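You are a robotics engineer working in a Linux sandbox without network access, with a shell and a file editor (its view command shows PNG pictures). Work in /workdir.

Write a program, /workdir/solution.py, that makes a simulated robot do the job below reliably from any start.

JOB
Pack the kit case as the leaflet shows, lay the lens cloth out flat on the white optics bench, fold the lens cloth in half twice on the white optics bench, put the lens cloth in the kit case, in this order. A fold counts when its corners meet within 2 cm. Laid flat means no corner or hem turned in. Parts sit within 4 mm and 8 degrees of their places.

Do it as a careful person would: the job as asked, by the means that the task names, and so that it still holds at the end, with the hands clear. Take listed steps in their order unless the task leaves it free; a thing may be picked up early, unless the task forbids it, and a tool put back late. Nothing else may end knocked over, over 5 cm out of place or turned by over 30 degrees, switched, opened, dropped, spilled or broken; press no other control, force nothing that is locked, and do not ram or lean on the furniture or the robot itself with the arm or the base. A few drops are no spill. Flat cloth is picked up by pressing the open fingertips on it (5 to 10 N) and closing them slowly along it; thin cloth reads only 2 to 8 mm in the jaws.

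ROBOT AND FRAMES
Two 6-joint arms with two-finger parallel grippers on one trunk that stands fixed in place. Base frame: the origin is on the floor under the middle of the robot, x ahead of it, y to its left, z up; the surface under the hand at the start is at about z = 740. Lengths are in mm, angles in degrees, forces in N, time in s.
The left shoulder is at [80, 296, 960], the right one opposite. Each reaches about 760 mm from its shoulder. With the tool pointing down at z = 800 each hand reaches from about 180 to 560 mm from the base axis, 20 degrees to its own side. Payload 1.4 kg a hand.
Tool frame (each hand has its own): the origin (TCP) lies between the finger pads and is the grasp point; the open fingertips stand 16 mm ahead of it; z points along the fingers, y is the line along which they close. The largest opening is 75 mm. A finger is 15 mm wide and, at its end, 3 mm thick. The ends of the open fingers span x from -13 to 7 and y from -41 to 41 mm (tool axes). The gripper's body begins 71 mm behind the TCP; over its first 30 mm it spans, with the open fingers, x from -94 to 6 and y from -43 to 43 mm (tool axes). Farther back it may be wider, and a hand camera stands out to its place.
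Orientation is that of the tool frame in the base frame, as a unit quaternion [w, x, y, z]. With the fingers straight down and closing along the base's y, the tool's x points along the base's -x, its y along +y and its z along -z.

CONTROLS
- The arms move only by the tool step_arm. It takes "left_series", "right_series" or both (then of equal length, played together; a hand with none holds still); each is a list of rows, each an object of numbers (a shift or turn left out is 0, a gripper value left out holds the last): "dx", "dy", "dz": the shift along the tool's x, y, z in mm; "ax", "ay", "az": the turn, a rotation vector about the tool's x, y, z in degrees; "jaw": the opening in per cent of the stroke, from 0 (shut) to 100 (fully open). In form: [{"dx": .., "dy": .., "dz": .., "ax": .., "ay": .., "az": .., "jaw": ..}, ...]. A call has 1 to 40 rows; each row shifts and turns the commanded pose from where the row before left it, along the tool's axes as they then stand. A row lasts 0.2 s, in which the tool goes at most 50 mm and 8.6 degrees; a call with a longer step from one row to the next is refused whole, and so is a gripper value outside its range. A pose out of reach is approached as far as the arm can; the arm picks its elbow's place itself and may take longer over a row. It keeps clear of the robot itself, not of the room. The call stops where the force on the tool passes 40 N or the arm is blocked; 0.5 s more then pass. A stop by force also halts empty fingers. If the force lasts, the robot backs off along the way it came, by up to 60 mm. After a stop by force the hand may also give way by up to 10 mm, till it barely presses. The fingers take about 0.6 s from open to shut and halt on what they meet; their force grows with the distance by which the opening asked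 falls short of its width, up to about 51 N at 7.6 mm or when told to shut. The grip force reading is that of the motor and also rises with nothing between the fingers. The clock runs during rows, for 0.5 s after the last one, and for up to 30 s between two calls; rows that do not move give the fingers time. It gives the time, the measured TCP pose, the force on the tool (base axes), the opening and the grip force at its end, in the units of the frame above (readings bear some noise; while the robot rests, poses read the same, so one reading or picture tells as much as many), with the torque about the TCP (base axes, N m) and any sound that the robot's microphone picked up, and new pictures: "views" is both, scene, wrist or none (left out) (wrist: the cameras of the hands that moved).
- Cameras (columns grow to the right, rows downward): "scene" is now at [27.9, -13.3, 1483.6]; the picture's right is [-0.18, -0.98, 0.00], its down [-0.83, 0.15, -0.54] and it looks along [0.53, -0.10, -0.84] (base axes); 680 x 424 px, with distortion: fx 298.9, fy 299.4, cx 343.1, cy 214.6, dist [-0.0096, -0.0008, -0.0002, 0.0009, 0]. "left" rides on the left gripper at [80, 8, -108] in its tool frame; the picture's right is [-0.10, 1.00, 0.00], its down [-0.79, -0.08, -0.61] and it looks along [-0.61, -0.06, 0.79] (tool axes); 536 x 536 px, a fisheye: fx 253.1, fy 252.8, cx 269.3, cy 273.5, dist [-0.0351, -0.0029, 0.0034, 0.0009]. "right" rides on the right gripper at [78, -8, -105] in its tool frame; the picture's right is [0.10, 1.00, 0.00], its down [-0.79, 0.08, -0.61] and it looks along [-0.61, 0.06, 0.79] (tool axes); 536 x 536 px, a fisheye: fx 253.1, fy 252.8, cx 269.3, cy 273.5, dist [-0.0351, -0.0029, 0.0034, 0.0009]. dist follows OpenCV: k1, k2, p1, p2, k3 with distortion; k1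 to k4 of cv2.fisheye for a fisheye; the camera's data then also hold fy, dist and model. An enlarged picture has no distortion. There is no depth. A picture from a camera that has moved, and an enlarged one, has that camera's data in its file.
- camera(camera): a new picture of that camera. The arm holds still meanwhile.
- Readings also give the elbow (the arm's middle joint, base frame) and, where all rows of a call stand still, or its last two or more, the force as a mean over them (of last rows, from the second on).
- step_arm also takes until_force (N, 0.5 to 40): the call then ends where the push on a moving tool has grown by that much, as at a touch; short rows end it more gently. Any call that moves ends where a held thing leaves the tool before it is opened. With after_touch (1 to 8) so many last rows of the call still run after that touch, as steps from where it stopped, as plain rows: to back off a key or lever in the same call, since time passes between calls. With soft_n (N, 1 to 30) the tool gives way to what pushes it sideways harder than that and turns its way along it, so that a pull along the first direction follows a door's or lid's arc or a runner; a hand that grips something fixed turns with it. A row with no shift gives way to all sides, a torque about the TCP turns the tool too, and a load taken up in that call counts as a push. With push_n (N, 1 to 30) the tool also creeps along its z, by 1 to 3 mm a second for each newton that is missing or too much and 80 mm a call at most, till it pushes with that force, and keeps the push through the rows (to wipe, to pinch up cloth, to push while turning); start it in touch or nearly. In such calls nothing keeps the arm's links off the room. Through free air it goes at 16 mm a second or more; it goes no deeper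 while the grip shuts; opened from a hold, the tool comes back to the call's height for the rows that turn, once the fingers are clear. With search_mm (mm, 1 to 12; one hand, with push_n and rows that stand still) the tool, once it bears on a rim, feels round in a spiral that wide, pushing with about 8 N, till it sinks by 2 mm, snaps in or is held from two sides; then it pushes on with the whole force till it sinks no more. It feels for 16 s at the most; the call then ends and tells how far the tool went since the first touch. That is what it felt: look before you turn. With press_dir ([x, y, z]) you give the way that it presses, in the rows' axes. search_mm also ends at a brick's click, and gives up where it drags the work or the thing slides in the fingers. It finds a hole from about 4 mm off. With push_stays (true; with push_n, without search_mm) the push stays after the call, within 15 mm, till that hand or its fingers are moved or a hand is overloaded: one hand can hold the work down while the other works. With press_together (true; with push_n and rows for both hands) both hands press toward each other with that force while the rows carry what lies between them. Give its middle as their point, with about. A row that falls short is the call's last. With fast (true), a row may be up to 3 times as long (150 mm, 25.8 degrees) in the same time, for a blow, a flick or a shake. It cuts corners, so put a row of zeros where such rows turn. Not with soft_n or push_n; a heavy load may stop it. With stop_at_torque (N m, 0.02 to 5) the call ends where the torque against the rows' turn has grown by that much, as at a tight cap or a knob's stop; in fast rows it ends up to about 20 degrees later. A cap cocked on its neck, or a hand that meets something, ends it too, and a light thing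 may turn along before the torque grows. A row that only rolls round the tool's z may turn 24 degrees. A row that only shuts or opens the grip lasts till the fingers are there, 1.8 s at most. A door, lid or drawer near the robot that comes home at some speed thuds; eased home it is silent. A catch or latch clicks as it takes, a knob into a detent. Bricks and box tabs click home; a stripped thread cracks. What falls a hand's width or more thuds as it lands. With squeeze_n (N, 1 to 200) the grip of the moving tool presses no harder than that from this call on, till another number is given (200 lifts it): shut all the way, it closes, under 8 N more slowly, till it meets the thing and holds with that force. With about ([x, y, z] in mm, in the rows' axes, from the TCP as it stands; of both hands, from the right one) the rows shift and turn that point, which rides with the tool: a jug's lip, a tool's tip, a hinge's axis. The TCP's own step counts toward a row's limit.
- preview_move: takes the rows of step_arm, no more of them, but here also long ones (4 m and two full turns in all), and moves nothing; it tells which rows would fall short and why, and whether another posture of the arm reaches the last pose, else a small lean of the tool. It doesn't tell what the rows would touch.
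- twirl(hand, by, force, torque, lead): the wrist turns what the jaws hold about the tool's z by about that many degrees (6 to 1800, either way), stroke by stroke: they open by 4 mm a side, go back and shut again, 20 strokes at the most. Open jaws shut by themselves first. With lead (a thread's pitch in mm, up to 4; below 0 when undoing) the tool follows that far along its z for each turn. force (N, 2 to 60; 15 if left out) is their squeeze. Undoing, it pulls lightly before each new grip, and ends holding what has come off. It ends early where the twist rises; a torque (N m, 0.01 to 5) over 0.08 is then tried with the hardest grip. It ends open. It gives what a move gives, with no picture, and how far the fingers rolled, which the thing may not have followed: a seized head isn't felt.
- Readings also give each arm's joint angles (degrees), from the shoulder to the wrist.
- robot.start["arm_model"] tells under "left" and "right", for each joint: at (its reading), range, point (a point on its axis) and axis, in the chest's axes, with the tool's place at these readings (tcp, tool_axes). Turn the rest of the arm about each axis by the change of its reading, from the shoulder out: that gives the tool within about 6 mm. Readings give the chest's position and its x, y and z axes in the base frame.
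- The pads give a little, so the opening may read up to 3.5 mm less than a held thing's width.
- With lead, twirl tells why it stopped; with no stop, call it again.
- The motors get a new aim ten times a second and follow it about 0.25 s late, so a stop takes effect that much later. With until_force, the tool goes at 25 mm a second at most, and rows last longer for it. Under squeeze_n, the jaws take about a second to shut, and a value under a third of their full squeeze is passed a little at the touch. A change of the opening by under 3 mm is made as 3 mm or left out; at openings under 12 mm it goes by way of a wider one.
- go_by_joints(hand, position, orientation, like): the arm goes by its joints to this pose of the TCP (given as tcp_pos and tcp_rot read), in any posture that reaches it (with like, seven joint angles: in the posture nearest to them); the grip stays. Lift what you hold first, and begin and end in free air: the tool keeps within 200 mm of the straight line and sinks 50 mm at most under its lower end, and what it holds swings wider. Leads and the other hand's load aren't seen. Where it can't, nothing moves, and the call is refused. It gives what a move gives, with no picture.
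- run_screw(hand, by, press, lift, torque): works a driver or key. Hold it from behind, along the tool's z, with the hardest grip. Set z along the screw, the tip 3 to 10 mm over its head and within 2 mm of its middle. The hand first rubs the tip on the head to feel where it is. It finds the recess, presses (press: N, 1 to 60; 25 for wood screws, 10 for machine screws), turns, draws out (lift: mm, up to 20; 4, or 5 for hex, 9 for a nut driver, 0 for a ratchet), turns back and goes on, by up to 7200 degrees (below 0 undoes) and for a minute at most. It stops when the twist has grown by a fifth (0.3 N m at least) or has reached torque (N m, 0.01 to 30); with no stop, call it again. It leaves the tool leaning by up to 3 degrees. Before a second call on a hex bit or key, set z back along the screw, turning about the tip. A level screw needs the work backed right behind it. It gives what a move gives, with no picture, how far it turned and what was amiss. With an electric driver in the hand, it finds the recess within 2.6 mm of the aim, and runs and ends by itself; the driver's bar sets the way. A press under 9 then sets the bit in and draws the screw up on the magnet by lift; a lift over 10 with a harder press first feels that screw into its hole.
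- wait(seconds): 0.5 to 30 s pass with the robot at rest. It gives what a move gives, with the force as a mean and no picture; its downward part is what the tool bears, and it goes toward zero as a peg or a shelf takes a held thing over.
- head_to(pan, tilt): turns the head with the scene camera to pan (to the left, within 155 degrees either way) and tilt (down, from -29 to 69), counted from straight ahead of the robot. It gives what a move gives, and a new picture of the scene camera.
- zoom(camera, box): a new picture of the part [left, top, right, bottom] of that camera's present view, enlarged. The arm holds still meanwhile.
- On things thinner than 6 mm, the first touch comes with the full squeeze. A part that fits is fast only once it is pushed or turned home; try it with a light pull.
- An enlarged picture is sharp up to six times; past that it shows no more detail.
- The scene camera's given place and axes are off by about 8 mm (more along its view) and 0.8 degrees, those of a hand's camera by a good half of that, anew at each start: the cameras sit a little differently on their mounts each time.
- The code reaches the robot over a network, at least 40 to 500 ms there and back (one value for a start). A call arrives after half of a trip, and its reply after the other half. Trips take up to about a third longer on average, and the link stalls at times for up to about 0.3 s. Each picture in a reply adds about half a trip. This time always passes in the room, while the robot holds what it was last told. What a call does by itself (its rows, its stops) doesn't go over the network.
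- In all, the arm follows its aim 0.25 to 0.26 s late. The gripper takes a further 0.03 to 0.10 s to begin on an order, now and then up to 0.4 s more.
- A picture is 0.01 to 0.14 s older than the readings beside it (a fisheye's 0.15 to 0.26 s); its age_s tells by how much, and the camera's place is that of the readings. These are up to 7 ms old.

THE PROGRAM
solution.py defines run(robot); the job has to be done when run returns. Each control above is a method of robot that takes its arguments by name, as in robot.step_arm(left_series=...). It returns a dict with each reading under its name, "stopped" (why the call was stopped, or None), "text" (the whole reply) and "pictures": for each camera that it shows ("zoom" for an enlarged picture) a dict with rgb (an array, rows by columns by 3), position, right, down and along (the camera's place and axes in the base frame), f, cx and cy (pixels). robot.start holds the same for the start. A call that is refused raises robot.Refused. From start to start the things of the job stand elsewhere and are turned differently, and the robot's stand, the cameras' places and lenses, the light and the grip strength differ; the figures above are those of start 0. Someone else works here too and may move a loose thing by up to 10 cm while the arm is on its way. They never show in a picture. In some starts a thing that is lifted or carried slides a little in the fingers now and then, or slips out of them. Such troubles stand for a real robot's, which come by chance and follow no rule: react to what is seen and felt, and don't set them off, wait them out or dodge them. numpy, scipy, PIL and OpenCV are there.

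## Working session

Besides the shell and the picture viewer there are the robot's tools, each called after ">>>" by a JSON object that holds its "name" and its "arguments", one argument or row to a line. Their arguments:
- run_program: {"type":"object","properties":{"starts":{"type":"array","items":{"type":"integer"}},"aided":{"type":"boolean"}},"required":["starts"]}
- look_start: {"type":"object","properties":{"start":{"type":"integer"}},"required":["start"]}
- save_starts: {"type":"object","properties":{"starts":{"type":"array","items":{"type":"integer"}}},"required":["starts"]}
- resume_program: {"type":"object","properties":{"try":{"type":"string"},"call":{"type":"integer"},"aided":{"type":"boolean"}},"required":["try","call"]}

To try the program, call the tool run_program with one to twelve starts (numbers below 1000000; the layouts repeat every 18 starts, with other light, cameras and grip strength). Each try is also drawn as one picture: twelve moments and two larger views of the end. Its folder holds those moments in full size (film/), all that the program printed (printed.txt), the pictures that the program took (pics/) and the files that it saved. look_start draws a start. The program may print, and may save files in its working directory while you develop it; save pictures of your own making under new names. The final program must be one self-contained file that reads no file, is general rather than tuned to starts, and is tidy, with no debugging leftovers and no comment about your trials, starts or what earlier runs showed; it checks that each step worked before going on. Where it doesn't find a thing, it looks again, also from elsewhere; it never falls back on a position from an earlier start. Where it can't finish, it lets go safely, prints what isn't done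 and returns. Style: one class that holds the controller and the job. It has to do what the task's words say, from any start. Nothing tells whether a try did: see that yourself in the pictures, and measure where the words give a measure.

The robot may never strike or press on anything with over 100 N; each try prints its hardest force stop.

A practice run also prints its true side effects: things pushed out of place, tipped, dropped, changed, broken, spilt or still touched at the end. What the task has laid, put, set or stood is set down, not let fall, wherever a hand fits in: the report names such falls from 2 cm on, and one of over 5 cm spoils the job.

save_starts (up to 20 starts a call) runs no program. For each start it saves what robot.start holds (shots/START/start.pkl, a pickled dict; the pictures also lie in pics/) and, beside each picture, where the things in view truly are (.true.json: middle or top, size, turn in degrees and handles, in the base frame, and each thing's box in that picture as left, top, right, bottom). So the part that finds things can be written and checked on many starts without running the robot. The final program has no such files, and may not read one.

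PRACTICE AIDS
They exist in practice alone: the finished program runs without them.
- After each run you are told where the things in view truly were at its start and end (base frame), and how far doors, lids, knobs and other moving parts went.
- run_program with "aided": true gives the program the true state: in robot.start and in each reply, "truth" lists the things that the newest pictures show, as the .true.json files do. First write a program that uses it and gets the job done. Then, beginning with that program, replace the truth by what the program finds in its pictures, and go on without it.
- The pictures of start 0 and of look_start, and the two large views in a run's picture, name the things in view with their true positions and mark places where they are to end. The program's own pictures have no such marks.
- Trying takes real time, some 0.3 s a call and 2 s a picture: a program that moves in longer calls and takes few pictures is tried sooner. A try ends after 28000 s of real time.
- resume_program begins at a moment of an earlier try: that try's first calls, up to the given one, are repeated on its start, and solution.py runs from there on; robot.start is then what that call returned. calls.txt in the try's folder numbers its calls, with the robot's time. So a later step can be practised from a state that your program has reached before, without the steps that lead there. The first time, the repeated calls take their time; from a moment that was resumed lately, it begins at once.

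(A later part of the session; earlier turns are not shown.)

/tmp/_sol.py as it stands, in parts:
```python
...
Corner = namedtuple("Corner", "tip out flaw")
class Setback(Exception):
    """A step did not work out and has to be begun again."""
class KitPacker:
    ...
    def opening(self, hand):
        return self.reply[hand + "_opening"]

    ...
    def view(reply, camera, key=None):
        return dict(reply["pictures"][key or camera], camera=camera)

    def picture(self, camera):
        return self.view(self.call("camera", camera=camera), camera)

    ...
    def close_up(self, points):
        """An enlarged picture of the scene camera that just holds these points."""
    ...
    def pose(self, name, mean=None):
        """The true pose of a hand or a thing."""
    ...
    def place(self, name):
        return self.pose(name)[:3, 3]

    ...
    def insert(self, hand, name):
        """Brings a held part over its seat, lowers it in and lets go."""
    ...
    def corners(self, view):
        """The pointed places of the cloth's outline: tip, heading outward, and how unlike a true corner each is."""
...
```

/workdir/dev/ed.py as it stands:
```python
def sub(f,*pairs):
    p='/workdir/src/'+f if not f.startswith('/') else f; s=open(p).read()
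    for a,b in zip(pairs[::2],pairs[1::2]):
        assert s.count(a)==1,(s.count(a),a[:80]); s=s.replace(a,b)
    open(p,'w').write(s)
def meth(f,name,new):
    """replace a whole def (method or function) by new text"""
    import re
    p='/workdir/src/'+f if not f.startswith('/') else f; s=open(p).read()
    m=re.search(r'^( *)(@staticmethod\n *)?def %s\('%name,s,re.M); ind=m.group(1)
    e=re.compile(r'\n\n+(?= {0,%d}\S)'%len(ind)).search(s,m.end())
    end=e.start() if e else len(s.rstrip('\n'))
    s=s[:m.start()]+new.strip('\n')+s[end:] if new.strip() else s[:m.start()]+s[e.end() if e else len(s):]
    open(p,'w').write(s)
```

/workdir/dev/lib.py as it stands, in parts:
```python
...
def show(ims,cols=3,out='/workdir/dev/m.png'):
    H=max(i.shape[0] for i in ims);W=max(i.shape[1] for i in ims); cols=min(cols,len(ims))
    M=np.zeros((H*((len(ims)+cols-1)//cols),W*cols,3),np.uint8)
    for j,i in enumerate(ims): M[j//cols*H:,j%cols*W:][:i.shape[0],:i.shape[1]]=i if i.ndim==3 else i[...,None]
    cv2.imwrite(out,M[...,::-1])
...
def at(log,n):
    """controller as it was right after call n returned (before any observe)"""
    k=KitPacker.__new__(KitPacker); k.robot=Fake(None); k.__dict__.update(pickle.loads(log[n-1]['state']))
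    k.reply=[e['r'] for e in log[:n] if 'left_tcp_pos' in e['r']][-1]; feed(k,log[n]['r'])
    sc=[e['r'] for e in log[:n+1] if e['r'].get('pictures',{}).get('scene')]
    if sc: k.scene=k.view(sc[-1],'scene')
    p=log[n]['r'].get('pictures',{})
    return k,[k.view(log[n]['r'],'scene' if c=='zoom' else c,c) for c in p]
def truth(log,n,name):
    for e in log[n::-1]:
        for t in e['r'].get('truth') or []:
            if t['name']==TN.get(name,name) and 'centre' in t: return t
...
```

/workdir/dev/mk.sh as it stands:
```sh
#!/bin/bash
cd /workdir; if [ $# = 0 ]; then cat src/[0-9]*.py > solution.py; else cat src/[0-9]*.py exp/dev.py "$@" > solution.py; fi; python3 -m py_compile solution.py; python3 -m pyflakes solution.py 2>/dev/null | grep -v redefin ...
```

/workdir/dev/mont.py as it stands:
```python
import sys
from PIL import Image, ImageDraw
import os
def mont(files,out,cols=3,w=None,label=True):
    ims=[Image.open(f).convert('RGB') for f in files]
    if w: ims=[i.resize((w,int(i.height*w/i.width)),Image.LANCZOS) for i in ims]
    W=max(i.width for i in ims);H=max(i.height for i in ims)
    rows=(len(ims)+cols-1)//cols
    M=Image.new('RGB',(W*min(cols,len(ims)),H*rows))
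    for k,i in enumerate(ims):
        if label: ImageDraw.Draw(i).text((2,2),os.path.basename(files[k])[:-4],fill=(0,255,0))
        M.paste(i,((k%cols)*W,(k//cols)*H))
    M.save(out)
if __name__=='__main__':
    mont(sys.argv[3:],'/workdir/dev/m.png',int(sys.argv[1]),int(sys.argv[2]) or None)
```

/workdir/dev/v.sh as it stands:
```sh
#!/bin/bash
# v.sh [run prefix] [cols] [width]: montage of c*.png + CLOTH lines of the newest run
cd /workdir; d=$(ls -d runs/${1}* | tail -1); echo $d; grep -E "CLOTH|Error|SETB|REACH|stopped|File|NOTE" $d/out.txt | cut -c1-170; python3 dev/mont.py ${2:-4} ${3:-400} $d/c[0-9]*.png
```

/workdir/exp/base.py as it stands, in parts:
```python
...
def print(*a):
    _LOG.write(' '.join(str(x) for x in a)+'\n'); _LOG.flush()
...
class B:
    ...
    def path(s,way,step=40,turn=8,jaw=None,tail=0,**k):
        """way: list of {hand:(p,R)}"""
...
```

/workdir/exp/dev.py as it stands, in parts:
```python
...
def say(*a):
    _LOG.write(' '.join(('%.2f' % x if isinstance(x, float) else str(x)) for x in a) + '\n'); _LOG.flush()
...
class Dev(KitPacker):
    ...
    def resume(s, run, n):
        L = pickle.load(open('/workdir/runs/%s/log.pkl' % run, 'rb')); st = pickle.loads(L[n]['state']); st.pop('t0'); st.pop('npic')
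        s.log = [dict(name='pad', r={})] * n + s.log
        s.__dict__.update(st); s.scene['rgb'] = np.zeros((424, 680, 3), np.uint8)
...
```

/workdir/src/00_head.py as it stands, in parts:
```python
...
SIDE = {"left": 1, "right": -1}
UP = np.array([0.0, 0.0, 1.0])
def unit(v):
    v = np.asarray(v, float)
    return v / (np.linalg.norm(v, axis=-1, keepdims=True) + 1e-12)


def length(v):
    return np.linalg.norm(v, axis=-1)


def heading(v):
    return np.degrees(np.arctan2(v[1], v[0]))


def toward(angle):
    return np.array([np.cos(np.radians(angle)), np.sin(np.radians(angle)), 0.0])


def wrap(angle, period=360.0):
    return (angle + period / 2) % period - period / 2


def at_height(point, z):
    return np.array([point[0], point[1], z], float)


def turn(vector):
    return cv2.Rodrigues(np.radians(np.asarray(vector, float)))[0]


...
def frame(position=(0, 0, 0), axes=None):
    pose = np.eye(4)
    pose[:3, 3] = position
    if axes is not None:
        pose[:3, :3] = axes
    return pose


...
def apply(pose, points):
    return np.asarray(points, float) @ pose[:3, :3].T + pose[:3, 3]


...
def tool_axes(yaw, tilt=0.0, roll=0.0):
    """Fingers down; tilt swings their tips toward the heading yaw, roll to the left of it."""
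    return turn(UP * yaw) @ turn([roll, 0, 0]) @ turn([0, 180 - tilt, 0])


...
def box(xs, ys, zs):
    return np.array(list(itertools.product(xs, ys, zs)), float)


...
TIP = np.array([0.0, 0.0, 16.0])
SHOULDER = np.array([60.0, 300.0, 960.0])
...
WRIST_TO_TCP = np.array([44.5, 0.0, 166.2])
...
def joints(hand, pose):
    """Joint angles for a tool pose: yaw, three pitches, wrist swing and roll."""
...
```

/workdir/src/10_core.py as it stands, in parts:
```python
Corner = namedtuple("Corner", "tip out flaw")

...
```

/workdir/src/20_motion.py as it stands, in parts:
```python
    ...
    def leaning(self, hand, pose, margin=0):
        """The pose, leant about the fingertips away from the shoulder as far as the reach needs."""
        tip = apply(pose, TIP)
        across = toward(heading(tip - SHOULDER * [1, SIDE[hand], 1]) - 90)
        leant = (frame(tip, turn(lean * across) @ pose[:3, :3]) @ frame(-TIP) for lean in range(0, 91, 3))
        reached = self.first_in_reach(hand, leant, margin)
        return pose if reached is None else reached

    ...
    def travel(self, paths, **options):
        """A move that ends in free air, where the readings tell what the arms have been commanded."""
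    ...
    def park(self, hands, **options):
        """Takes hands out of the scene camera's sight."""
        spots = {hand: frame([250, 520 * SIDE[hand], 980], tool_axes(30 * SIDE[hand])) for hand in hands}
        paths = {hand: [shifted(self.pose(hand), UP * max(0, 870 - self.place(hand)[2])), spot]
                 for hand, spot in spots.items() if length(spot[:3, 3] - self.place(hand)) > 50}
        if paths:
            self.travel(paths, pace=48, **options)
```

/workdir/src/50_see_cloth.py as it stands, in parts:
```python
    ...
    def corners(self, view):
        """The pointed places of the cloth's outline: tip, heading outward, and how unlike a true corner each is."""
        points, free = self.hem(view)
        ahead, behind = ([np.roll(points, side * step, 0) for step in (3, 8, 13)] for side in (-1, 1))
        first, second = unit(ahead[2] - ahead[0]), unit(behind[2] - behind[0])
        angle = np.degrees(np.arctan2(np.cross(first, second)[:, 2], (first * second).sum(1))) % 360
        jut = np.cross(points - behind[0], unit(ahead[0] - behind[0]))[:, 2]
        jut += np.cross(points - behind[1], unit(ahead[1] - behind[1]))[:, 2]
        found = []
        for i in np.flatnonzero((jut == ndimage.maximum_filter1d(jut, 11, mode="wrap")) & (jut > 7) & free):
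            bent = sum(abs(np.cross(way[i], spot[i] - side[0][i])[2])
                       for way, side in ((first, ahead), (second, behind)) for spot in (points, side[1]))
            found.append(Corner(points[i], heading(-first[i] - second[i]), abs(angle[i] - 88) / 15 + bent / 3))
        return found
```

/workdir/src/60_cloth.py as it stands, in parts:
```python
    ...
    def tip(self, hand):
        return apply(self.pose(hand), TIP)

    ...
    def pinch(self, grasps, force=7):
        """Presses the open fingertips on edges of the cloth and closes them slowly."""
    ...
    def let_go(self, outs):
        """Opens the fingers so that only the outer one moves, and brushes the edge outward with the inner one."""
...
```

```bash
cd /workdir
python3 - <<'E'
import sys; sys.path.insert(0,'dev')
from ed import *
meth('00_head.py','slack','''
def slack(hand, pose):
    """How many degrees the tightest joint is from its limit in this pose, or the wrist from the trunk."""
    q = np.degrees(joints(hand, pose))
    off_trunk = max(apply(pose, -WRIST_TO_TCP)[0] - 238, pose[2, 3] - 940) / 2
    return min(q[2] - 18, 152 - q[2], q[1] + 60, 86 - abs(q[3]), 80 - abs(q[4]), 115 - abs(q[5]), off_trunk)
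''')
meth('60_cloth.py','lead','''
    def lead(self, ways, pace=30, **options):
        """Leads fingertips through lists of (point, yaw), as far as the wrists can turn."""
        paths = {hand: [] for hand in ways}
        for hand, way in ways.items():
            for point, yaw in way:
                bearing = heading(point - SHOULDER * [1, SIDE[hand], 1])
                axes = tool_axes(bearing + np.clip(yaw - bearing, -106, 106))
                paths[hand].append(self.leaning(hand, frame(point, axes) @ frame(-TIP), 5))
        return self.travel(paths, pace=pace, **options)
''')
E
cat > exp/e19.py <<'E'
L,R='left','right'; Y=70; X=300; EDGE=269
def quad(k,y=Y+30):
    cs=k.corners(k.close_up([X+150,y,740]+box((-210,200),(-240,240),(0,))))
    return [max(cs,key=lambda c:c.tip@d).tip for d in ([1,1,0],[1,-1,0],[-1,1,0],[-1,-1,0])]
def grasp(k,spec,span=48):
    for i in range(3):
        k.pinch({h:(t,o,y,d+4*i,th,span) for h,(t,o,y,d,th) in spec.items()}); say('NOTE op',[k.opening(h) for h in spec])
        for h in spec: k.w(h,'op %.1f'%k.opening(h),90)
        spec={h:s for h,s in spec.items() if k.opening(h)<.6}
        if not spec: return
    raise Setback('grasp')
def near(k):
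    q=quad(k); a=heading(q[2]-q[3])-90; grasp(k,{h:(t,a+135*SIDE[h],a+45*SIDE[h],25,2) for h,t in zip(SIDE,q[2:])}); return q
def fold1(k):
    q=near(k); y=np.mean(q,0)[1]
    k.lead({h:[(np.array([x,y+SIDE[h]*135,z]),50*SIDE[h]) for x,z in ((270,765),(255,840))] for h in SIDE},pace=15); q=quad(k); k.cl('drawn',[X+100,Y,740],190)
    b=heading(q[0]-q[1])-90; out={h:toward(b+45*SIDE[h]) for h in SIDE}; far=dict(zip(SIDE,q)); say('NOTE far',far)
    way=lambda *w:{h:[(at_height(far[h]-14*out[h]-d*toward(b),740+z),b+yaw*SIDE[h]) for d,z,yaw in w] for h in SIDE}
    r=k.lead(way((170,135,70),(120,138,85),(55,105,100)),pace=20,rest=1,views='wrist')
    for h in SIDE:
        v=k.view(r,h); k.wf(v,'pre'); c=min(k.corners(v),key=lambda c:length(c.tip-far[h])+5*c.flaw); say('NOTE moved',h,c.tip-far[h],c.flaw)
        if length(c.tip-far[h])<45: far[h]=c.tip
    r=k.lead(way((10,55,120),(-3,25,135),(0,9,135)),pace=12,views='wrist'); k.wf(k.view(r,L),'down'); k.cl('down',[420,Y,740],150)
    k.let_go({h:heading(k.pose(h)[:3,1]*-SIDE[h]) for h in SIDE}); k.park(SIDE); k.cl('fold1',[420,Y,740],150)
def fold2(k):
    q=quad(k); m=(q[0]+q[2])/2; g=(q[1]+q[3])/2; along=unit(m-g); a=heading(along)-90
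    grasp(k,{L:(m,a+90,a,32,4)}); k.lead({L:[(k.tip(L)+(10-g[1])*along+12*UP,a)]},pace=15); st=k.tip(L); q=quad(k); g=(q[1]+q[3])/2
    way=lambda *w:{L:[(at_height(st+s*(g+14*along-st),740+z),a) for s,z in w]}
    r=k.lead(way((.12,70),(.35,130),(.55,140),(.8,110),(.97,55)),pace=20,views='wrist'); k.wf(k.view(r,L),'pre'); k.cl('pre',[420,Y+30,740],150)
    r=k.lead(way((1.01,30),(1,14)),pace=15,views='wrist'); k.wf(k.view(r,L),'down')
    k.let_go({L:a-90}); k.park(SIDE); k.cl('fold2',[420,Y,740],100)
def main(k):
    k.resume('020_start4',247); fold1(k); fold2(k)
E
dev/mk.sh exp/e19.py
```

```text
(no output)
```

>>> {"name": "resume_program", "arguments": {
  "try": "020_start4",
  "call": 247,
  "aided": true
}}

```text
start 4: the program ran to its end; ended at 482 s after 12 calls; force stops 0; side effects: lens cloth is still touched; picture: runs/026_start4/film.png
truly, at the start (base frame, mm): vision camera middle [477.0, -101.0, 765.0], turned 147.0 degrees; camera lens middle [536.0, 35.0, 765.0], turned -97.0 degrees; dust cap middle [482.0, 60.0, 748.0], turned -76.0 degrees; lens cap middle [574.0, -24.0, 748.0], turned 88.0 degrees; lens cloth middle [486.0, 295.0, 760.0], its own corners [[434.0, 344.0, 741.0], [494.0, 303.0, 741.0], [594.0, 205.0, 741.0], [458.0, 271.0, 774.0]], 19% lying open; white optics bench top [555.0, 70.0, 740.0], turned -90.0 degrees; kit case top [410.0, -255.0, 744.0], turned -90.0 degrees; kit case middle [448.0, -255.0, 757.0], turned -90.0 degrees
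truly, at the end (base frame, mm): vision camera middle [559.0, -207.0, 769.0], turned 89.0 degrees; camera lens middle [557.0, -313.0, 769.0], turned -128.0 degrees; dust cap middle [559.0, -207.0, 798.0], turned -106.0 degrees; lens cap middle [558.0, -313.0, 797.0], turned 53.0 degrees; lens cloth middle [371.0, 166.0, 766.0], its own corners [[550.0, 208.0, 746.0], [387.0, -33.0, 745.0], [359.0, 148.0, 860.0], [330.0, 293.0, 858.0]], 68% lying open; white optics bench top [555.0, 70.0, 740.0], turned -90.0 degrees; kit case top [412.0, -258.0, 744.0], turned -91.0 degrees; leaflet middle [749.0, 117.0, 873.0], turned -90.0 degrees
EXC
```

```bash
cd /workdir; dev/v.sh
```

```text
runs/026_start4
NOTE op [1.8, 1.8]
CLOTH 258 drawn [[480, 209, 746], [478, -81, 745], [254, -71, 847], [241, 192, 842]] 0.86 849.00 sides [290. 246. 263. 258.] 
NOTE far {'left': array([488. , 207.9, 742. ]), 'right': array([488. , 207.9, 742. ])}
259 t482/33 l [356.3 286.8 871.5] yaw 18 tilt 2 F [-1  0  0] op 1.8  REACH  
259 t482/33 r [379.9 145.3 883.4] yaw -49 tilt 6 F [-2 -2 -2] op 1.8  REACH  
  File "solution.py", line 1275, in run
  File "solution.py", line 1326, in main
  File "solution.py", line 1312, in fold1
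  File "solution.py", line 1228, in lead
  File "solution.py", line 743, in travel
    raise Setback("the move was stopped: " + reply["stopped"])
<run_path>.Setback: the move was stopped: out of reach
```

View /workdir/dev/m.png

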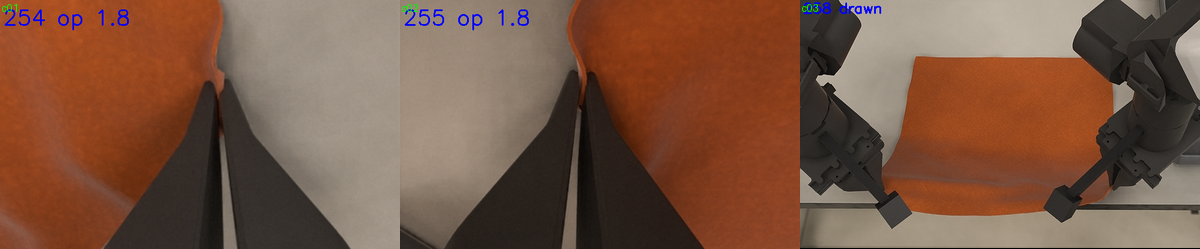

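```bash
cd /workdir; cat >> src/50_see_cloth.py <<'E'

    def corner_near(self, views, guess, out, radius):
        """The tip of the corner that lies and points about as expected, or None."""
        found = [(length(corner.tip - guess) / radius + abs(wrap(corner.out - out)) / 45 + corner.flaw / 6, corner.tip)
                 for view in views for corner in self.corners(view)]
        return min(found + [(1.7, None)], key=lambda entry: entry[0])[1]
E
python3 - <<'E'
s=open('/workdir/exp/e19.py').read()
a=s.index('def fold1'); b=s.index('    r=k.lead(way((10,55')
s=s[:a]+'''def fold1(k):
    y=65
    far={h:k.corner_near([k.picture(h)],[480,y+147*SIDE[h],740],45*SIDE[h],80) for h in SIDE}; say('NOTE far',far)
    b=heading(far[L]-far[R])-90; out={h:toward(b+45*SIDE[h]) for h in SIDE}
    way=lambda *w:{h:[(at_height(far[h]-14*out[h]-d*toward(b),740+z),b+yaw*SIDE[h]) for d,z,yaw in w] for h in SIDE}
    r=k.lead(way((170,135,70),(120,138,85),(55,105,100)),pace=20,rest=1,views='wrist')
    for h in SIDE:
        v=k.view(r,h); k.wf(v,'pre'); c=k.corner_near([v],far[h],b+45*SIDE[h],40); say('NOTE moved',h,c,far[h])
        if c is not None: far[h]=c
'''+s[b:].replace("'020_start4',247","'026_start4',258")
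open('/workdir/exp/e19.py','w').write(s)
E
dev/mk.sh exp/e19.py
```

```text
(no output)
```

>>> {"name": "resume_program", "arguments": {
  "try": "026_start4",
  "call": 258,
  "aided": true
}}

```text
start 4: the program ran to its end; ended at 519 s after 23 calls; force stops 0; side effects: none; picture: runs/027_start4/film.png
truly, at the start (base frame, mm): vision camera middle [477.0, -101.0, 765.0], turned 147.0 degrees; camera lens middle [536.0, 35.0, 765.0], turned -97.0 degrees; dust cap middle [482.0, 60.0, 748.0], turned -76.0 degrees; lens cap middle [574.0, -24.0, 748.0], turned 88.0 degrees; lens cloth middle [486.0, 295.0, 760.0], its own corners [[434.0, 344.0, 741.0], [494.0, 303.0, 741.0], [594.0, 205.0, 741.0], [458.0, 271.0, 774.0]], 19% lying open; white optics bench top [555.0, 70.0, 740.0], turned -90.0 degrees; kit case top [410.0, -255.0, 744.0], turned -90.0 degrees; kit case middle [448.0, -255.0, 757.0], turned -90.0 degrees
truly, at the end (base frame, mm): vision camera middle [559.0, -207.0, 769.0], turned 89.0 degrees; camera lens middle [557.0, -313.0, 769.0], turned -128.0 degrees; dust cap middle [559.0, -207.0, 798.0], turned -106.0 degrees; lens cap middle [558.0, -313.0, 797.0], turned 53.0 degrees; lens cloth middle [405.0, 59.0, 747.0], its own corners [[459.0, -29.0, 743.0], [463.0, 16.0, 741.0], [441.0, 20.0, 744.0], [417.0, -24.0, 746.0]], 26% lying open; white optics bench top [555.0, 70.0, 740.0], turned -90.0 degrees; kit case top [412.0, -258.0, 744.0], turned -91.0 degrees; kit case middle [450.0, -258.0, 757.0], turned -91.0 degrees
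```

```bash
cd /workdir; dev/v.sh
```

```text
runs/027_start4
NOTE far {'left': array([481.8, 207.2, 742. ]), 'right': array([481.7, -78.5, 742. ])}
NOTE moved left [486.3 211.7 742. ] [481.8 207.2 742. ]
NOTE moved right [477.8 -78.9 742. ] [481.7 -78.5 742. ]
CLOTH 263 down [[488, 209, 743], [474, -79, 744], [467, -68, 762], [471, 189, 757]] 0.46 766.00 sides [288.  22. 257.  30.] 
CLOTH 266 fold1 [[489, 209, 746], [478, -77, 743], [472, -65, 765], [439, 200, 745]] 0.47 765.00 sides [286.  26. 268.  51.] 
NOTE op [7.4]
CLOTH 277 pre [[443, 71, 760], [473, 4, 743], [453, 11, 754], [430, 32, 810]] 0.19 827.00 sides [75. 24. 64. 65.] 
CLOTH 281 fold2 [[469, -41, 743], [473, 4, 741], [451, 8, 744], [427, -36, 746]] 0.26 777.00 sides [45. 23. 50. 42.] 
```

View /workdir/dev/m.png

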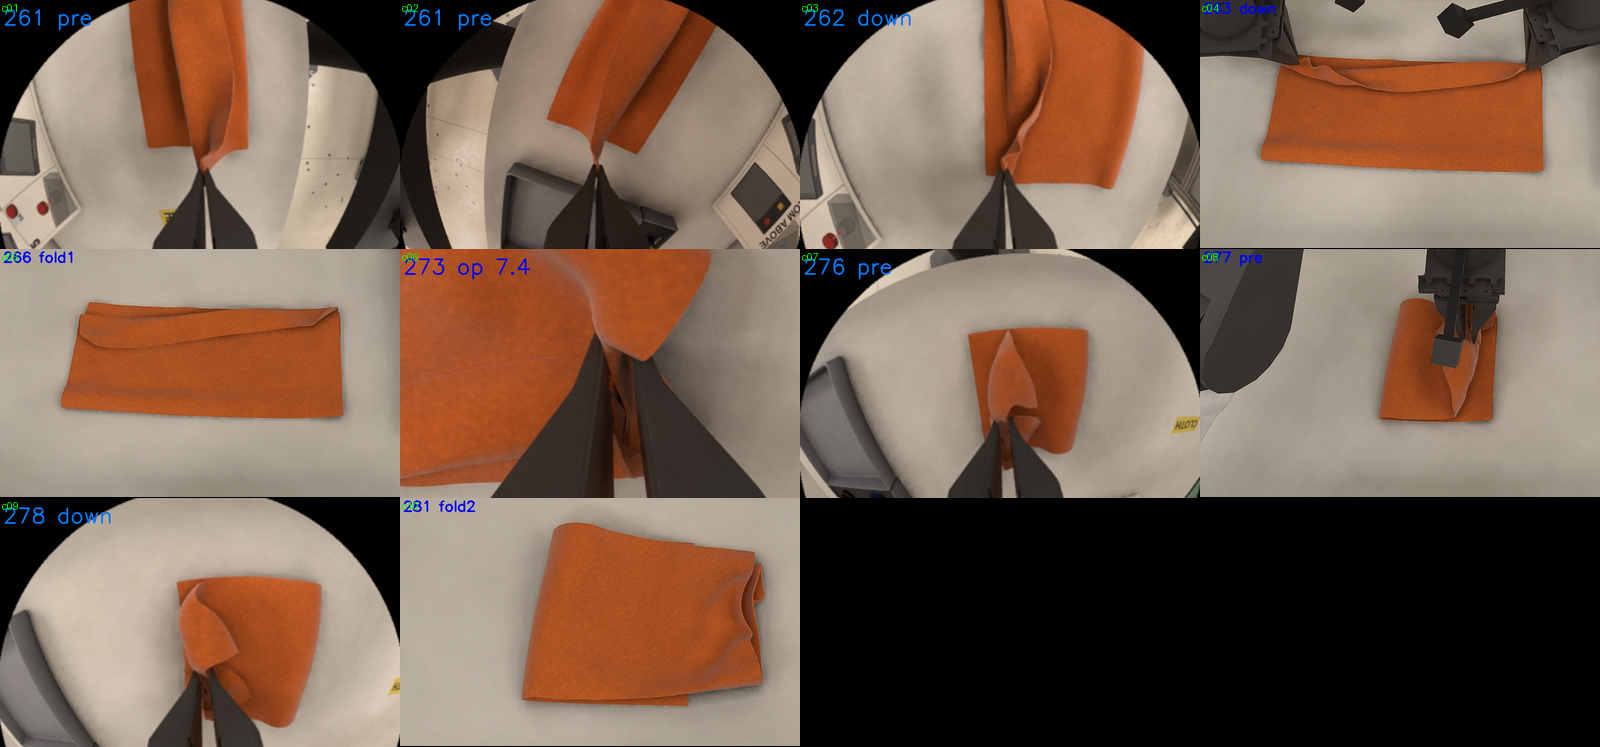

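```bash
cd /workdir; cat > exp/e20.py <<'E'
L,R='left','right'; Y=70; X=300; EDGE=269
def fold1(k):
    y=65; W=148
    r=k.lead({h:[(np.array([x,y+SIDE[h]*w,z]),50*SIDE[h]) for x,w,z in ((322,W,752),(280,W,765),(255,W,840))] for h in SIDE},pace=15,views='wrist'); k.cl('drawn',[X+100,Y,740],190)
    far={h:k.corner_near([k.view(r,h)],[480,y+147*SIDE[h],740],45*SIDE[h],80) for h in SIDE}; say('NOTE far',far)
    def way(*w):
        b=heading(far[L]-far[R])-90; m=(far[L]+far[R])/2
        return {h:[(at_height(m-d*toward(b)+SIDE[h]*half*toward(b+90),740+z),b+yaw*SIDE[h]) for d,half,z,yaw in w] for h in SIDE}
    r=k.lead(way((180,W,135,70),(130,W,138,85),(65,W,105,100)),pace=20,rest=1,views='wrist'); k.cl('pre',[420,Y,740],150)
    for h in SIDE:
        v=k.view(r,h); k.wf(v,'pre'); c=k.corner_near([v],far[h],45*SIDE[h],40); say('NOTE moved',h,c,far[h])
        if c is not None: far[h]=c
    r=k.lead(way((20,W,55,120),(5,W,25,135),(7,W-5,9,135)),pace=12,views='wrist'); k.wf(k.view(r,L),'down'); k.wf(k.view(r,R),'down'); k.cl('down',[420,Y,740],150)
    k.let_go({h:heading(k.pose(h)[:3,1]*-SIDE[h]) for h in SIDE}); k.park(SIDE); k.cl('fold1',[420,Y,740],150)
def main(k):
    k.resume('026_start4',255); fold1(k)
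E
dev/mk.sh exp/e20.py
```

```text
(no output)
```

>>> {"name": "resume_program", "arguments": {
  "try": "026_start4",
  "call": 255,
  "aided": true
}}

```text
start 4: the program ran to its end; ended at 492 s after 9 calls; force stops 0; side effects: none; picture: runs/028_start4/film.png
truly, at the start (base frame, mm): vision camera middle [477.0, -101.0, 765.0], turned 147.0 degrees; camera lens middle [536.0, 35.0, 765.0], turned -97.0 degrees; dust cap middle [482.0, 60.0, 748.0], turned -76.0 degrees; lens cap middle [574.0, -24.0, 748.0], turned 88.0 degrees; lens cloth middle [486.0, 295.0, 760.0], its own corners [[434.0, 344.0, 741.0], [494.0, 303.0, 741.0], [594.0, 205.0, 741.0], [458.0, 271.0, 774.0]], 19% lying open; white optics bench top [555.0, 70.0, 740.0], turned -90.0 degrees; kit case top [410.0, -255.0, 744.0], turned -90.0 degrees; kit case middle [448.0, -255.0, 757.0], turned -90.0 degrees
truly, at the end (base frame, mm): vision camera middle [559.0, -207.0, 769.0], turned 89.0 degrees; camera lens middle [557.0, -313.0, 769.0], turned -128.0 degrees; dust cap middle [559.0, -207.0, 798.0], turned -106.0 degrees; lens cap middle [558.0, -313.0, 797.0], turned 53.0 degrees; lens cloth middle [409.0, 83.0, 742.0], its own corners [[471.0, 223.0, 741.0], [460.0, -66.0, 743.0], [491.0, -61.0, 741.0], [481.0, 217.0, 749.0]], 54% lying open; white optics bench top [555.0, 70.0, 740.0], turned -90.0 degrees; kit case top [412.0, -258.0, 744.0], turned -91.0 degrees; kit case middle [450.0, -258.0, 757.0], turned -91.0 degrees
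```

```bash
cd /workdir; dev/v.sh; grep " op " runs/028_start4/out.txt | cut -c1-100
```

```text
runs/028_start4
CLOTH 257 drawn [[478, 211, 746], [477, -79, 745], [259, -76, 850], [243, 197, 843]] 0.84 851.00 sides [290. 242. 274. 255.] 
NOTE far {'left': array([481. , 211.5, 742. ]), 'right': array([479.3, -78.1, 742. ])}
CLOTH 259 pre [[480, 212, 746], [468, -77, 745], [411, -73, 856], [406, 197, 851]] 0.47 858.00 sides [289. 125. 270. 129.] 
NOTE moved left [483.5 215.  742. ] [481.  211.5 742. ]
NOTE moved right [471.5 -77.9 742. ] [479.3 -78.1 742. ]
CLOTH 261 down [[480, 212, 746], [469, -78, 741], [465, -71, 762], [472, 198, 758]] 0.47 765.00 sides [290.  22. 269.  20.] 
CLOTH 264 fold1 [[481, 211, 741], [470, -78, 743], [501, -73, 741], [491, 205, 749]] 0.54 754.00 sides [289.  31. 278.  14.] 
256 t478/7 l [255.2 209.1 856.6] yaw 50 tilt 1 F [ 1 -2 -1] op 1.8    
256 t478/7 r [260.9 -74.6 857.3] yaw -50 tilt 2 F [0 3 0] op 1.8    
258 t481/16 l [413.8 209.9 862.8] yaw -268 tilt 1 F [ 0 -1  0] op 1.8    
258 t481/16 r [414.2 -74.  863.2] yaw -73 tilt 1 F [-1  1  0] op 1.8    
260 t485/27 l [477.  207.9 769.6] yaw -266 tilt 1 F [0 0 0] op 1.8    
260 t485/27 r [468.2 -71.9 769.9] yaw -77 tilt 1 F [0 0 2] op 1.8    
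262 t488/34 l [508.4 214.3 806.6] yaw -266 tilt 1 F [ 3 -1 -1] op 35.7    
262 t488/34 r [497.1 -67.9 807. ] yaw -77 tilt 1 F [ 0 -1  0] op 35.5    
263 t492/36 l [247.1 519.7 979.5] yaw 31 tilt 6 F [1 0 1] op 35.7    
263 t492/36 r [ 253.5 -520.3  983.1] yaw -30 tilt 3 F [-1  1 -1] op 35.5    
```

View /workdir/dev/m.png

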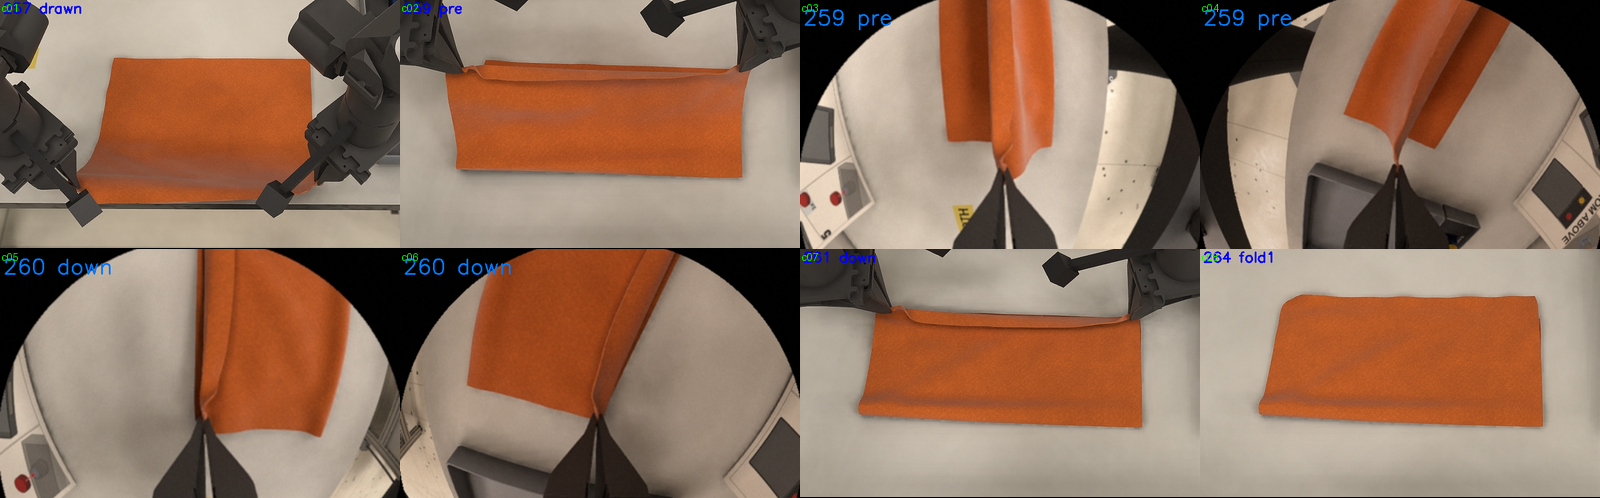

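```bash
cd /workdir
cat dev/tips.py; cat > dev/a1.py <<'E'
from lib import *
log=L('026_start4')
log[247]['state']=L('020_start4')[247]['state']
k,v=at(log,248); 
for n in range(248,256):
    k,v=at(log,n); t=truth(log,n,'lens cloth'); off=(k.place('case')-truth(log,n,'case')['centre'])*[1,1,0]
    if v and log[n]['args'].get('camera')=='scene': print([ (c.tip.round(),round(c.out)) for c in k.corners(v[0])]); cs=k.corners(v[0]); q=[max(cs,key=lambda c:c.tip@d).tip for d in ([-1,1,0],[-1,-1,0])]
    if log[n]['name']=='step_arm':
        for h,c in zip(SIDE,q):
            o=toward(135*SIDE[h]); p=k.pose(h); print(n,h,'along %.1f lat(+toolx) %.1f z %.1f'%((k.tip(h)-c)@o,(k.tip(h)-c)@-toward(45*SIDE[h]),k.tip(h)[2]),'op',k.opening(h),'zaxis',p[:3,2]*57.3, k.reply[h+'_contact_force'])
    print(n,np.array(t['own_corners'])[2:]+off) if n==255 else 0
E
cd dev; python3 a1.py
```

```text
exec(open('dev/lib.py').read())
for run in sys.argv[1:]:
    log=L(run+'*')
    for n,e in enumerate(log):
        if e['name']=='step_arm' and e['args'].get('squeeze_n')==200:
            for h in SIDE:
                if h+'_series' in e['args']:
                    o=[]
                    for m in (n-2,n-1,n):
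                        k,_=at(log,m); w=k.opening(h)/2+1; P=k.pose(h); s=np.sign(-P[2,0])*5.5
                        t=apply(P,[[s,w,16],[s,-w,16]]); o.append('%s z%s F%d'%(t.mean(0)[:2].round().astype(int),(t[:,2]-740).round(1),k.reply[h+'_contact_force'][2]))
                    print(run,n,h[0],'tilt %2.0f'%np.degrees(np.arccos(-P[2,2])),' | '.join(o),'op',k.opening(h))
[(array([606., 216., 742.]), 42), (array([322., 212., 742.]), 131), (array([320., -78., 742.]), -133), (array([609., -76., 742.]), -43)]
249 left along -193.0 lat(+toolx) -191.9 z 803.8 op 39.7 zaxis [ 13.4  -2.1 -55.7] [1.3, 0.2, -0.7]
249 right along -204.1 lat(+toolx) -195.3 z 813.0 op 39.7 zaxis [ 21.8   9.5 -52.1] [3.4, 2.4, -0.2]
250 left along -2.2 lat(+toolx) -0.6 z 767.8 op 47.7 zaxis [  2.5  -2.2 -57.2] [0.4, 0.6, 1.6]
250 right along -1.3 lat(+toolx) -3.0 z 768.7 op 47.7 zaxis [  2.6   2.5 -57.2] [1.3, 0.4, 1.0]
251 left along -0.2 lat(+toolx) 0.3 z 740.7 op 47.7 zaxis [  2.7  -2.3 -57.2] [1.2, 0.9, 5.3]
251 right along -0.5 lat(+toolx) -0.5 z 741.6 op 47.8 zaxis [  2.4   2.4 -57.2] [-1.1, -2.5, 1.8]
252 left along 0.7 lat(+toolx) -0.2 z 740.1 op 47.7 zaxis [  2.3  -2.  -57.2] [-0.1, -0.1, 7.1]
252 right along 0.9 lat(+toolx) -2.6 z 741.0 op 47.7 zaxis [  2.2   2.  -57.2] [1.2, 1.7, 5.0]
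253 left along -17.8 lat(+toolx) 1.2 z 741.2 op 1.8 zaxis [  2.2  -2.5 -57.2] [-1.2, 0.2, 0.9]
253 right along -18.3 lat(+toolx) -3.1 z 744.0 op 1.8 zaxis [  1.9   2.4 -57.2] [0.1, -0.2, -1.5]
255 [[331.  -69.1 752. ]
 [322.  189.9 744. ]]
```

```bash
cd /workdir/dev; cat > a1.py <<'E'
from lib import *
log=L('026_start4')
log[247]['state']=L('020_start4')[247]['state']
k,v=at(log,248); t=truth(log,248,'lens cloth'); off=(k.place('case')-truth(log,248,'case')['centre'])*[1,1,0]; print(np.array(t['own_corners'])+off)
ims=[log[n]['r']['pictures']['zoom']['rgb'] for n in (254,255)]
l2=L('028_start4'); ims+=[cv2.resize(l2[n]['r']['pictures'][h]['rgb'][170:340,180:350],(536,536),interpolation=cv2.INTER_CUBIC) for n in (256,260) for h in SIDE]
show([cv2.resize(i,(450,450)) for i in ims[::2]+ims[1::2]],3)
E
python3 a1.py
```

```text
[[597.  216.9 746. ]
 [606.  -74.1 745. ]
 [314.  -80.1 748. ]
 [309.  205.9 754. ]]
```

View /workdir/dev/m.png

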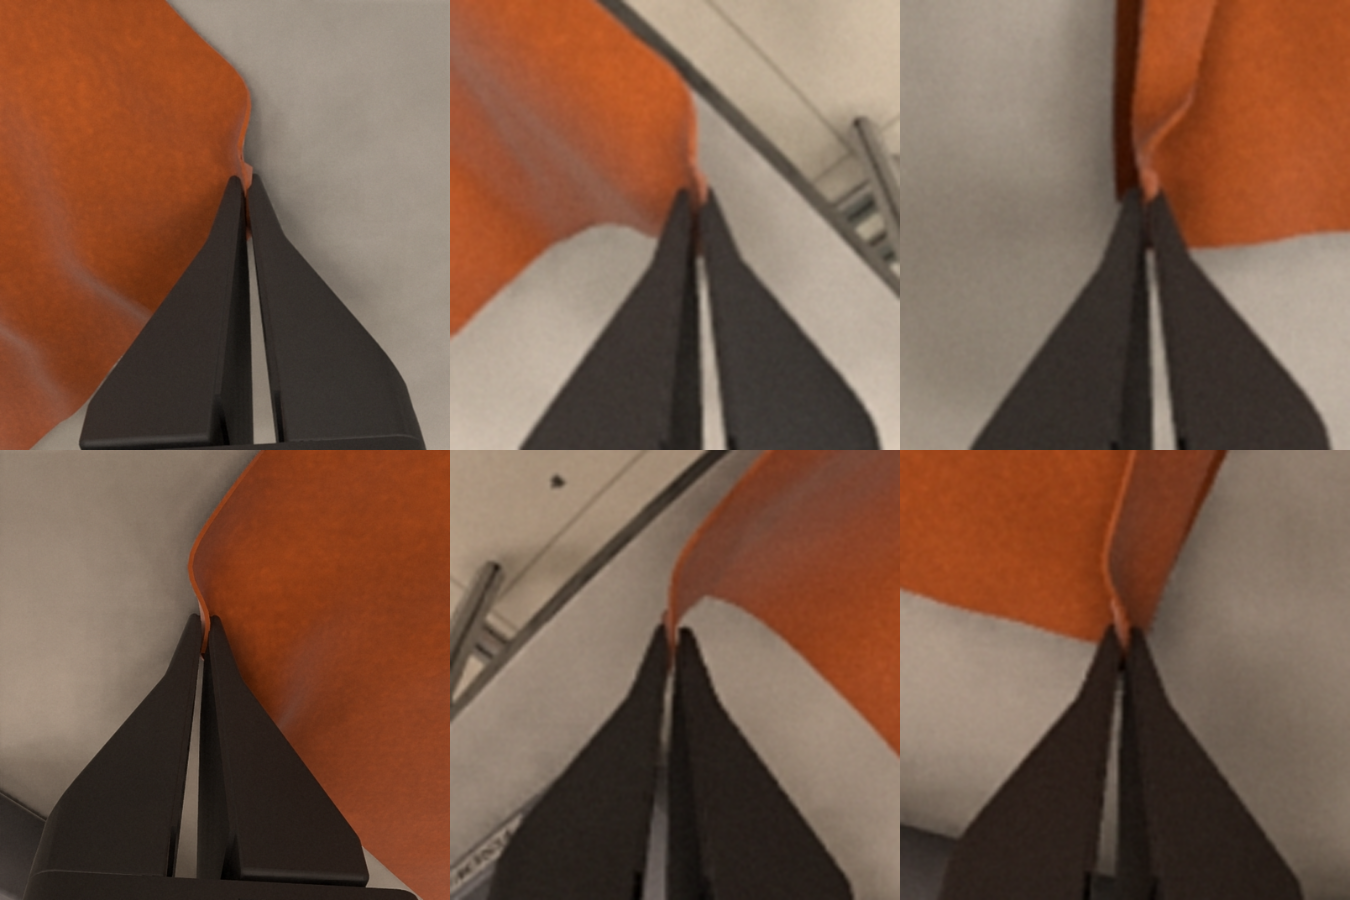

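```bash
cd /workdir; python3 - <<'E'
import sys; sys.path.insert(0,'dev')
from ed import *
sub('00_head.py','"tip out flaw"','"tip out flaw"','''def at_height(''','''def crossing(a, along_a, b, along_b):
    """Where two level lines meet."""
    return a + along_a * np.cross(b - a, along_b)[2] / (np.cross(along_a, along_b)[2] + 1e-9)


def at_height(''')
sub('50_see_cloth.py','for step in (3, 8, 13)]','for step in (3, 8, 13, 30)]','''            found.append(Corner(points[i], heading''','''            apex = crossing(ahead[2][i], ahead[3][i] - ahead[2][i], behind[2][i], behind[3][i] - behind[2][i])
            tip = apex if length(apex - points[i]) < 12 else points[i]
            found.append(Corner(tip, heading''')
E
cat > exp/c.py <<'E'
L,R='left','right'; Y=70; X=300; EDGE=269
def quad(k,y=Y+30):
    cs=k.corners(k.close_up([X+150,y,740]+box((-210,200),(-240,240),(0,))))
    q=[max(cs,key=lambda c:c.tip@d).tip for d in ([1,1,0],[1,-1,0],[-1,1,0],[-1,-1,0])]; say('NOTE quad',np.array(q)[:,:2].round().tolist()); return q
def grasp(k,spec,span=48):
    for i in range(3):
        k.pinch({h:(t,o,y,d+4*i,th,span) for h,(t,o,y,d,th) in spec.items()}); say('NOTE op',[(k.opening(h),k.tip(h).round().tolist()) for h in spec])
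        for h in spec: k.w(h,'op %.1f'%k.opening(h),90)
        spec={h:s for h,s in spec.items() if k.opening(h)<.6}
        if not spec: return
    raise Setback('grasp')
def tips(k): say('NOTE tips',[k.tip(h).round().tolist() for h in (R,L)],[k.reply[h+'_contact_force'][1] for h in (R,L)])
E
cat > exp/e21.py <<'E'
def fold1(k):
    q=quad(k); a=heading(q[2]-q[3])-90; y=np.mean(q,0)[1]; W=length(q[2]-q[3])/2-10+4
    grasp(k,{h:(t-10*toward(a+90*SIDE[h]),a+180,a-90*SIDE[h],d,2) for h,t,d in zip(SIDE,q[2:],(17,22))})
    r=k.lead({h:[(np.array([x,y+SIDE[h]*w,z]),-90*SIDE[h]) for x,w,z in ((322,W,752),(280,W,765),(265,W,850))] for h in SIDE},pace=15,views='wrist'); k.cl('drawn',[X+100,Y,740],190); tips(k)
    far={h:k.corner_near([k.view(r,h)],[480,y+147*SIDE[h],740],45*SIDE[h],80) for h in SIDE}; say('NOTE far',far)
    def way(*w):
        b=heading(far[L]-far[R])-90; m=(far[L]+far[R])/2
        return {h:[(at_height(m-d*toward(b)+SIDE[h]*half*toward(b+90),740+z),b-90*SIDE[h]) for d,half,z in w] for h in SIDE}
    r=k.lead(way((160,W,135),(100,W,105)),pace=20,rest=1,views='wrist'); k.cl('pre',[420,Y,740],150)
    for h in SIDE:
        v=k.view(r,h); k.wf(v,'pre'); c=k.corner_near([v],far[h],45*SIDE[h],40); say('NOTE moved',h,c,far[h])
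        if c is not None: far[h]=c
    r=k.lead(way((60,W,55),(32,W,20),(17,W-2,9)),pace=12,views='wrist'); k.wf(k.view(r,L),'down'); k.wf(k.view(r,R),'down'); k.cl('down',[420,Y,740],150); tips(k)
    k.let_go({h:0 for h in SIDE}); k.park(SIDE); k.cl('fold1',[420,Y,740],150)
def main(k):
    k.resume('020_start4',247); fold1(k)
E
dev/mk.sh exp/c.py exp/e21.py
```

```text
Traceback (most recent call last):
  File "<stdin>", line 3, in <module>
  File "/workdir/dev/ed.py", line 4, in sub
    assert s.count(a)==1,(s.count(a),a[:80]); s=s.replace(a,b)
           ^^^^^^^^^^^^^
AssertionError: (0, '"tip out flaw"')
```

>>> {"name": "resume_program", "arguments": {
  "try": "020_start4",
  "call": 247,
  "aided": true
}}

```text
start 4: the program ran to its end; ended at 491 s after 17 calls; force stops 0; side effects: none; picture: runs/029_start4/film.png
truly, at the start (base frame, mm): vision camera middle [477.0, -101.0, 765.0], turned 147.0 degrees; camera lens middle [536.0, 35.0, 765.0], turned -97.0 degrees; dust cap middle [482.0, 60.0, 748.0], turned -76.0 degrees; lens cap middle [574.0, -24.0, 748.0], turned 88.0 degrees; lens cloth middle [486.0, 295.0, 760.0], its own corners [[434.0, 344.0, 741.0], [494.0, 303.0, 741.0], [594.0, 205.0, 741.0], [458.0, 271.0, 774.0]], 19% lying open; white optics bench top [555.0, 70.0, 740.0], turned -90.0 degrees; kit case top [410.0, -255.0, 744.0], turned -90.0 degrees; kit case middle [448.0, -255.0, 757.0], turned -90.0 degrees
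truly, at the end (base frame, mm): vision camera middle [559.0, -207.0, 769.0], turned 89.0 degrees; camera lens middle [557.0, -313.0, 769.0], turned -128.0 degrees; dust cap middle [559.0, -207.0, 798.0], turned -106.0 degrees; lens cap middle [558.0, -313.0, 797.0], turned 53.0 degrees; lens cloth middle [411.0, 81.0, 743.0], its own corners [[479.0, 222.0, 742.0], [470.0, -66.0, 745.0], [478.0, -65.0, 751.0], [479.0, 207.0, 751.0]], 50% lying open; white optics bench top [555.0, 70.0, 740.0], turned -90.0 degrees; kit case top [412.0, -258.0, 744.0], turned -91.0 degrees; kit case middle [450.0, -258.0, 757.0], turned -91.0 degrees
```

```bash
cd /workdir; dev/v.sh '' 5 320
```

```text
runs/029_start4
NOTE quad [[606.0, 216.0], [609.0, -76.0], [322.0, 212.0], [320.0, -78.0]]
NOTE op [(2.2, [332.0, 199.0, 742.0]), (1.9, [336.0, -70.0, 742.0])]
CLOTH 257 drawn [[473, 213, 743], [477, -77, 745], [265, -76, 857], [258, 196, 850]] 0.78 858.00 sides [290. 240. 272. 241.] 
NOTE tips [[268.0, -68.0, 848.0], [265.0, 203.0, 850.0]] [1.1, 1.4]
NOTE far {'left': array([479.2, 209.2, 742. ]), 'right': array([484.5, -77.4, 742. ])}
CLOTH 259 pre [[468, 213, 743], [478, -77, 745], [384, -76, 855], [370, 194, 847]] 0.50 856.00 sides [290. 145. 270. 144.] 
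NOTE moved left [474.7 213.2 742. ] [479.2 209.2 742. ]
NOTE moved right [482.9 -79.6 742. ] [484.5 -77.4 742. ]
CLOTH 261 down [[489, 209, 743], [480, -76, 745], [463, -72, 760], [452, 195, 753]] 0.48 762.00 sides [285.  23. 267.  41.] 
NOTE tips [[467.0, -69.0, 751.0], [459.0, 200.0, 751.0]] [-0.6, -0.1]
CLOTH 264 fold1 [[489, 210, 742], [480, -78, 745], [488, -77, 751], [489, 195, 751]] 0.50 755.00 sides [288.  10. 272.  17.] 
```

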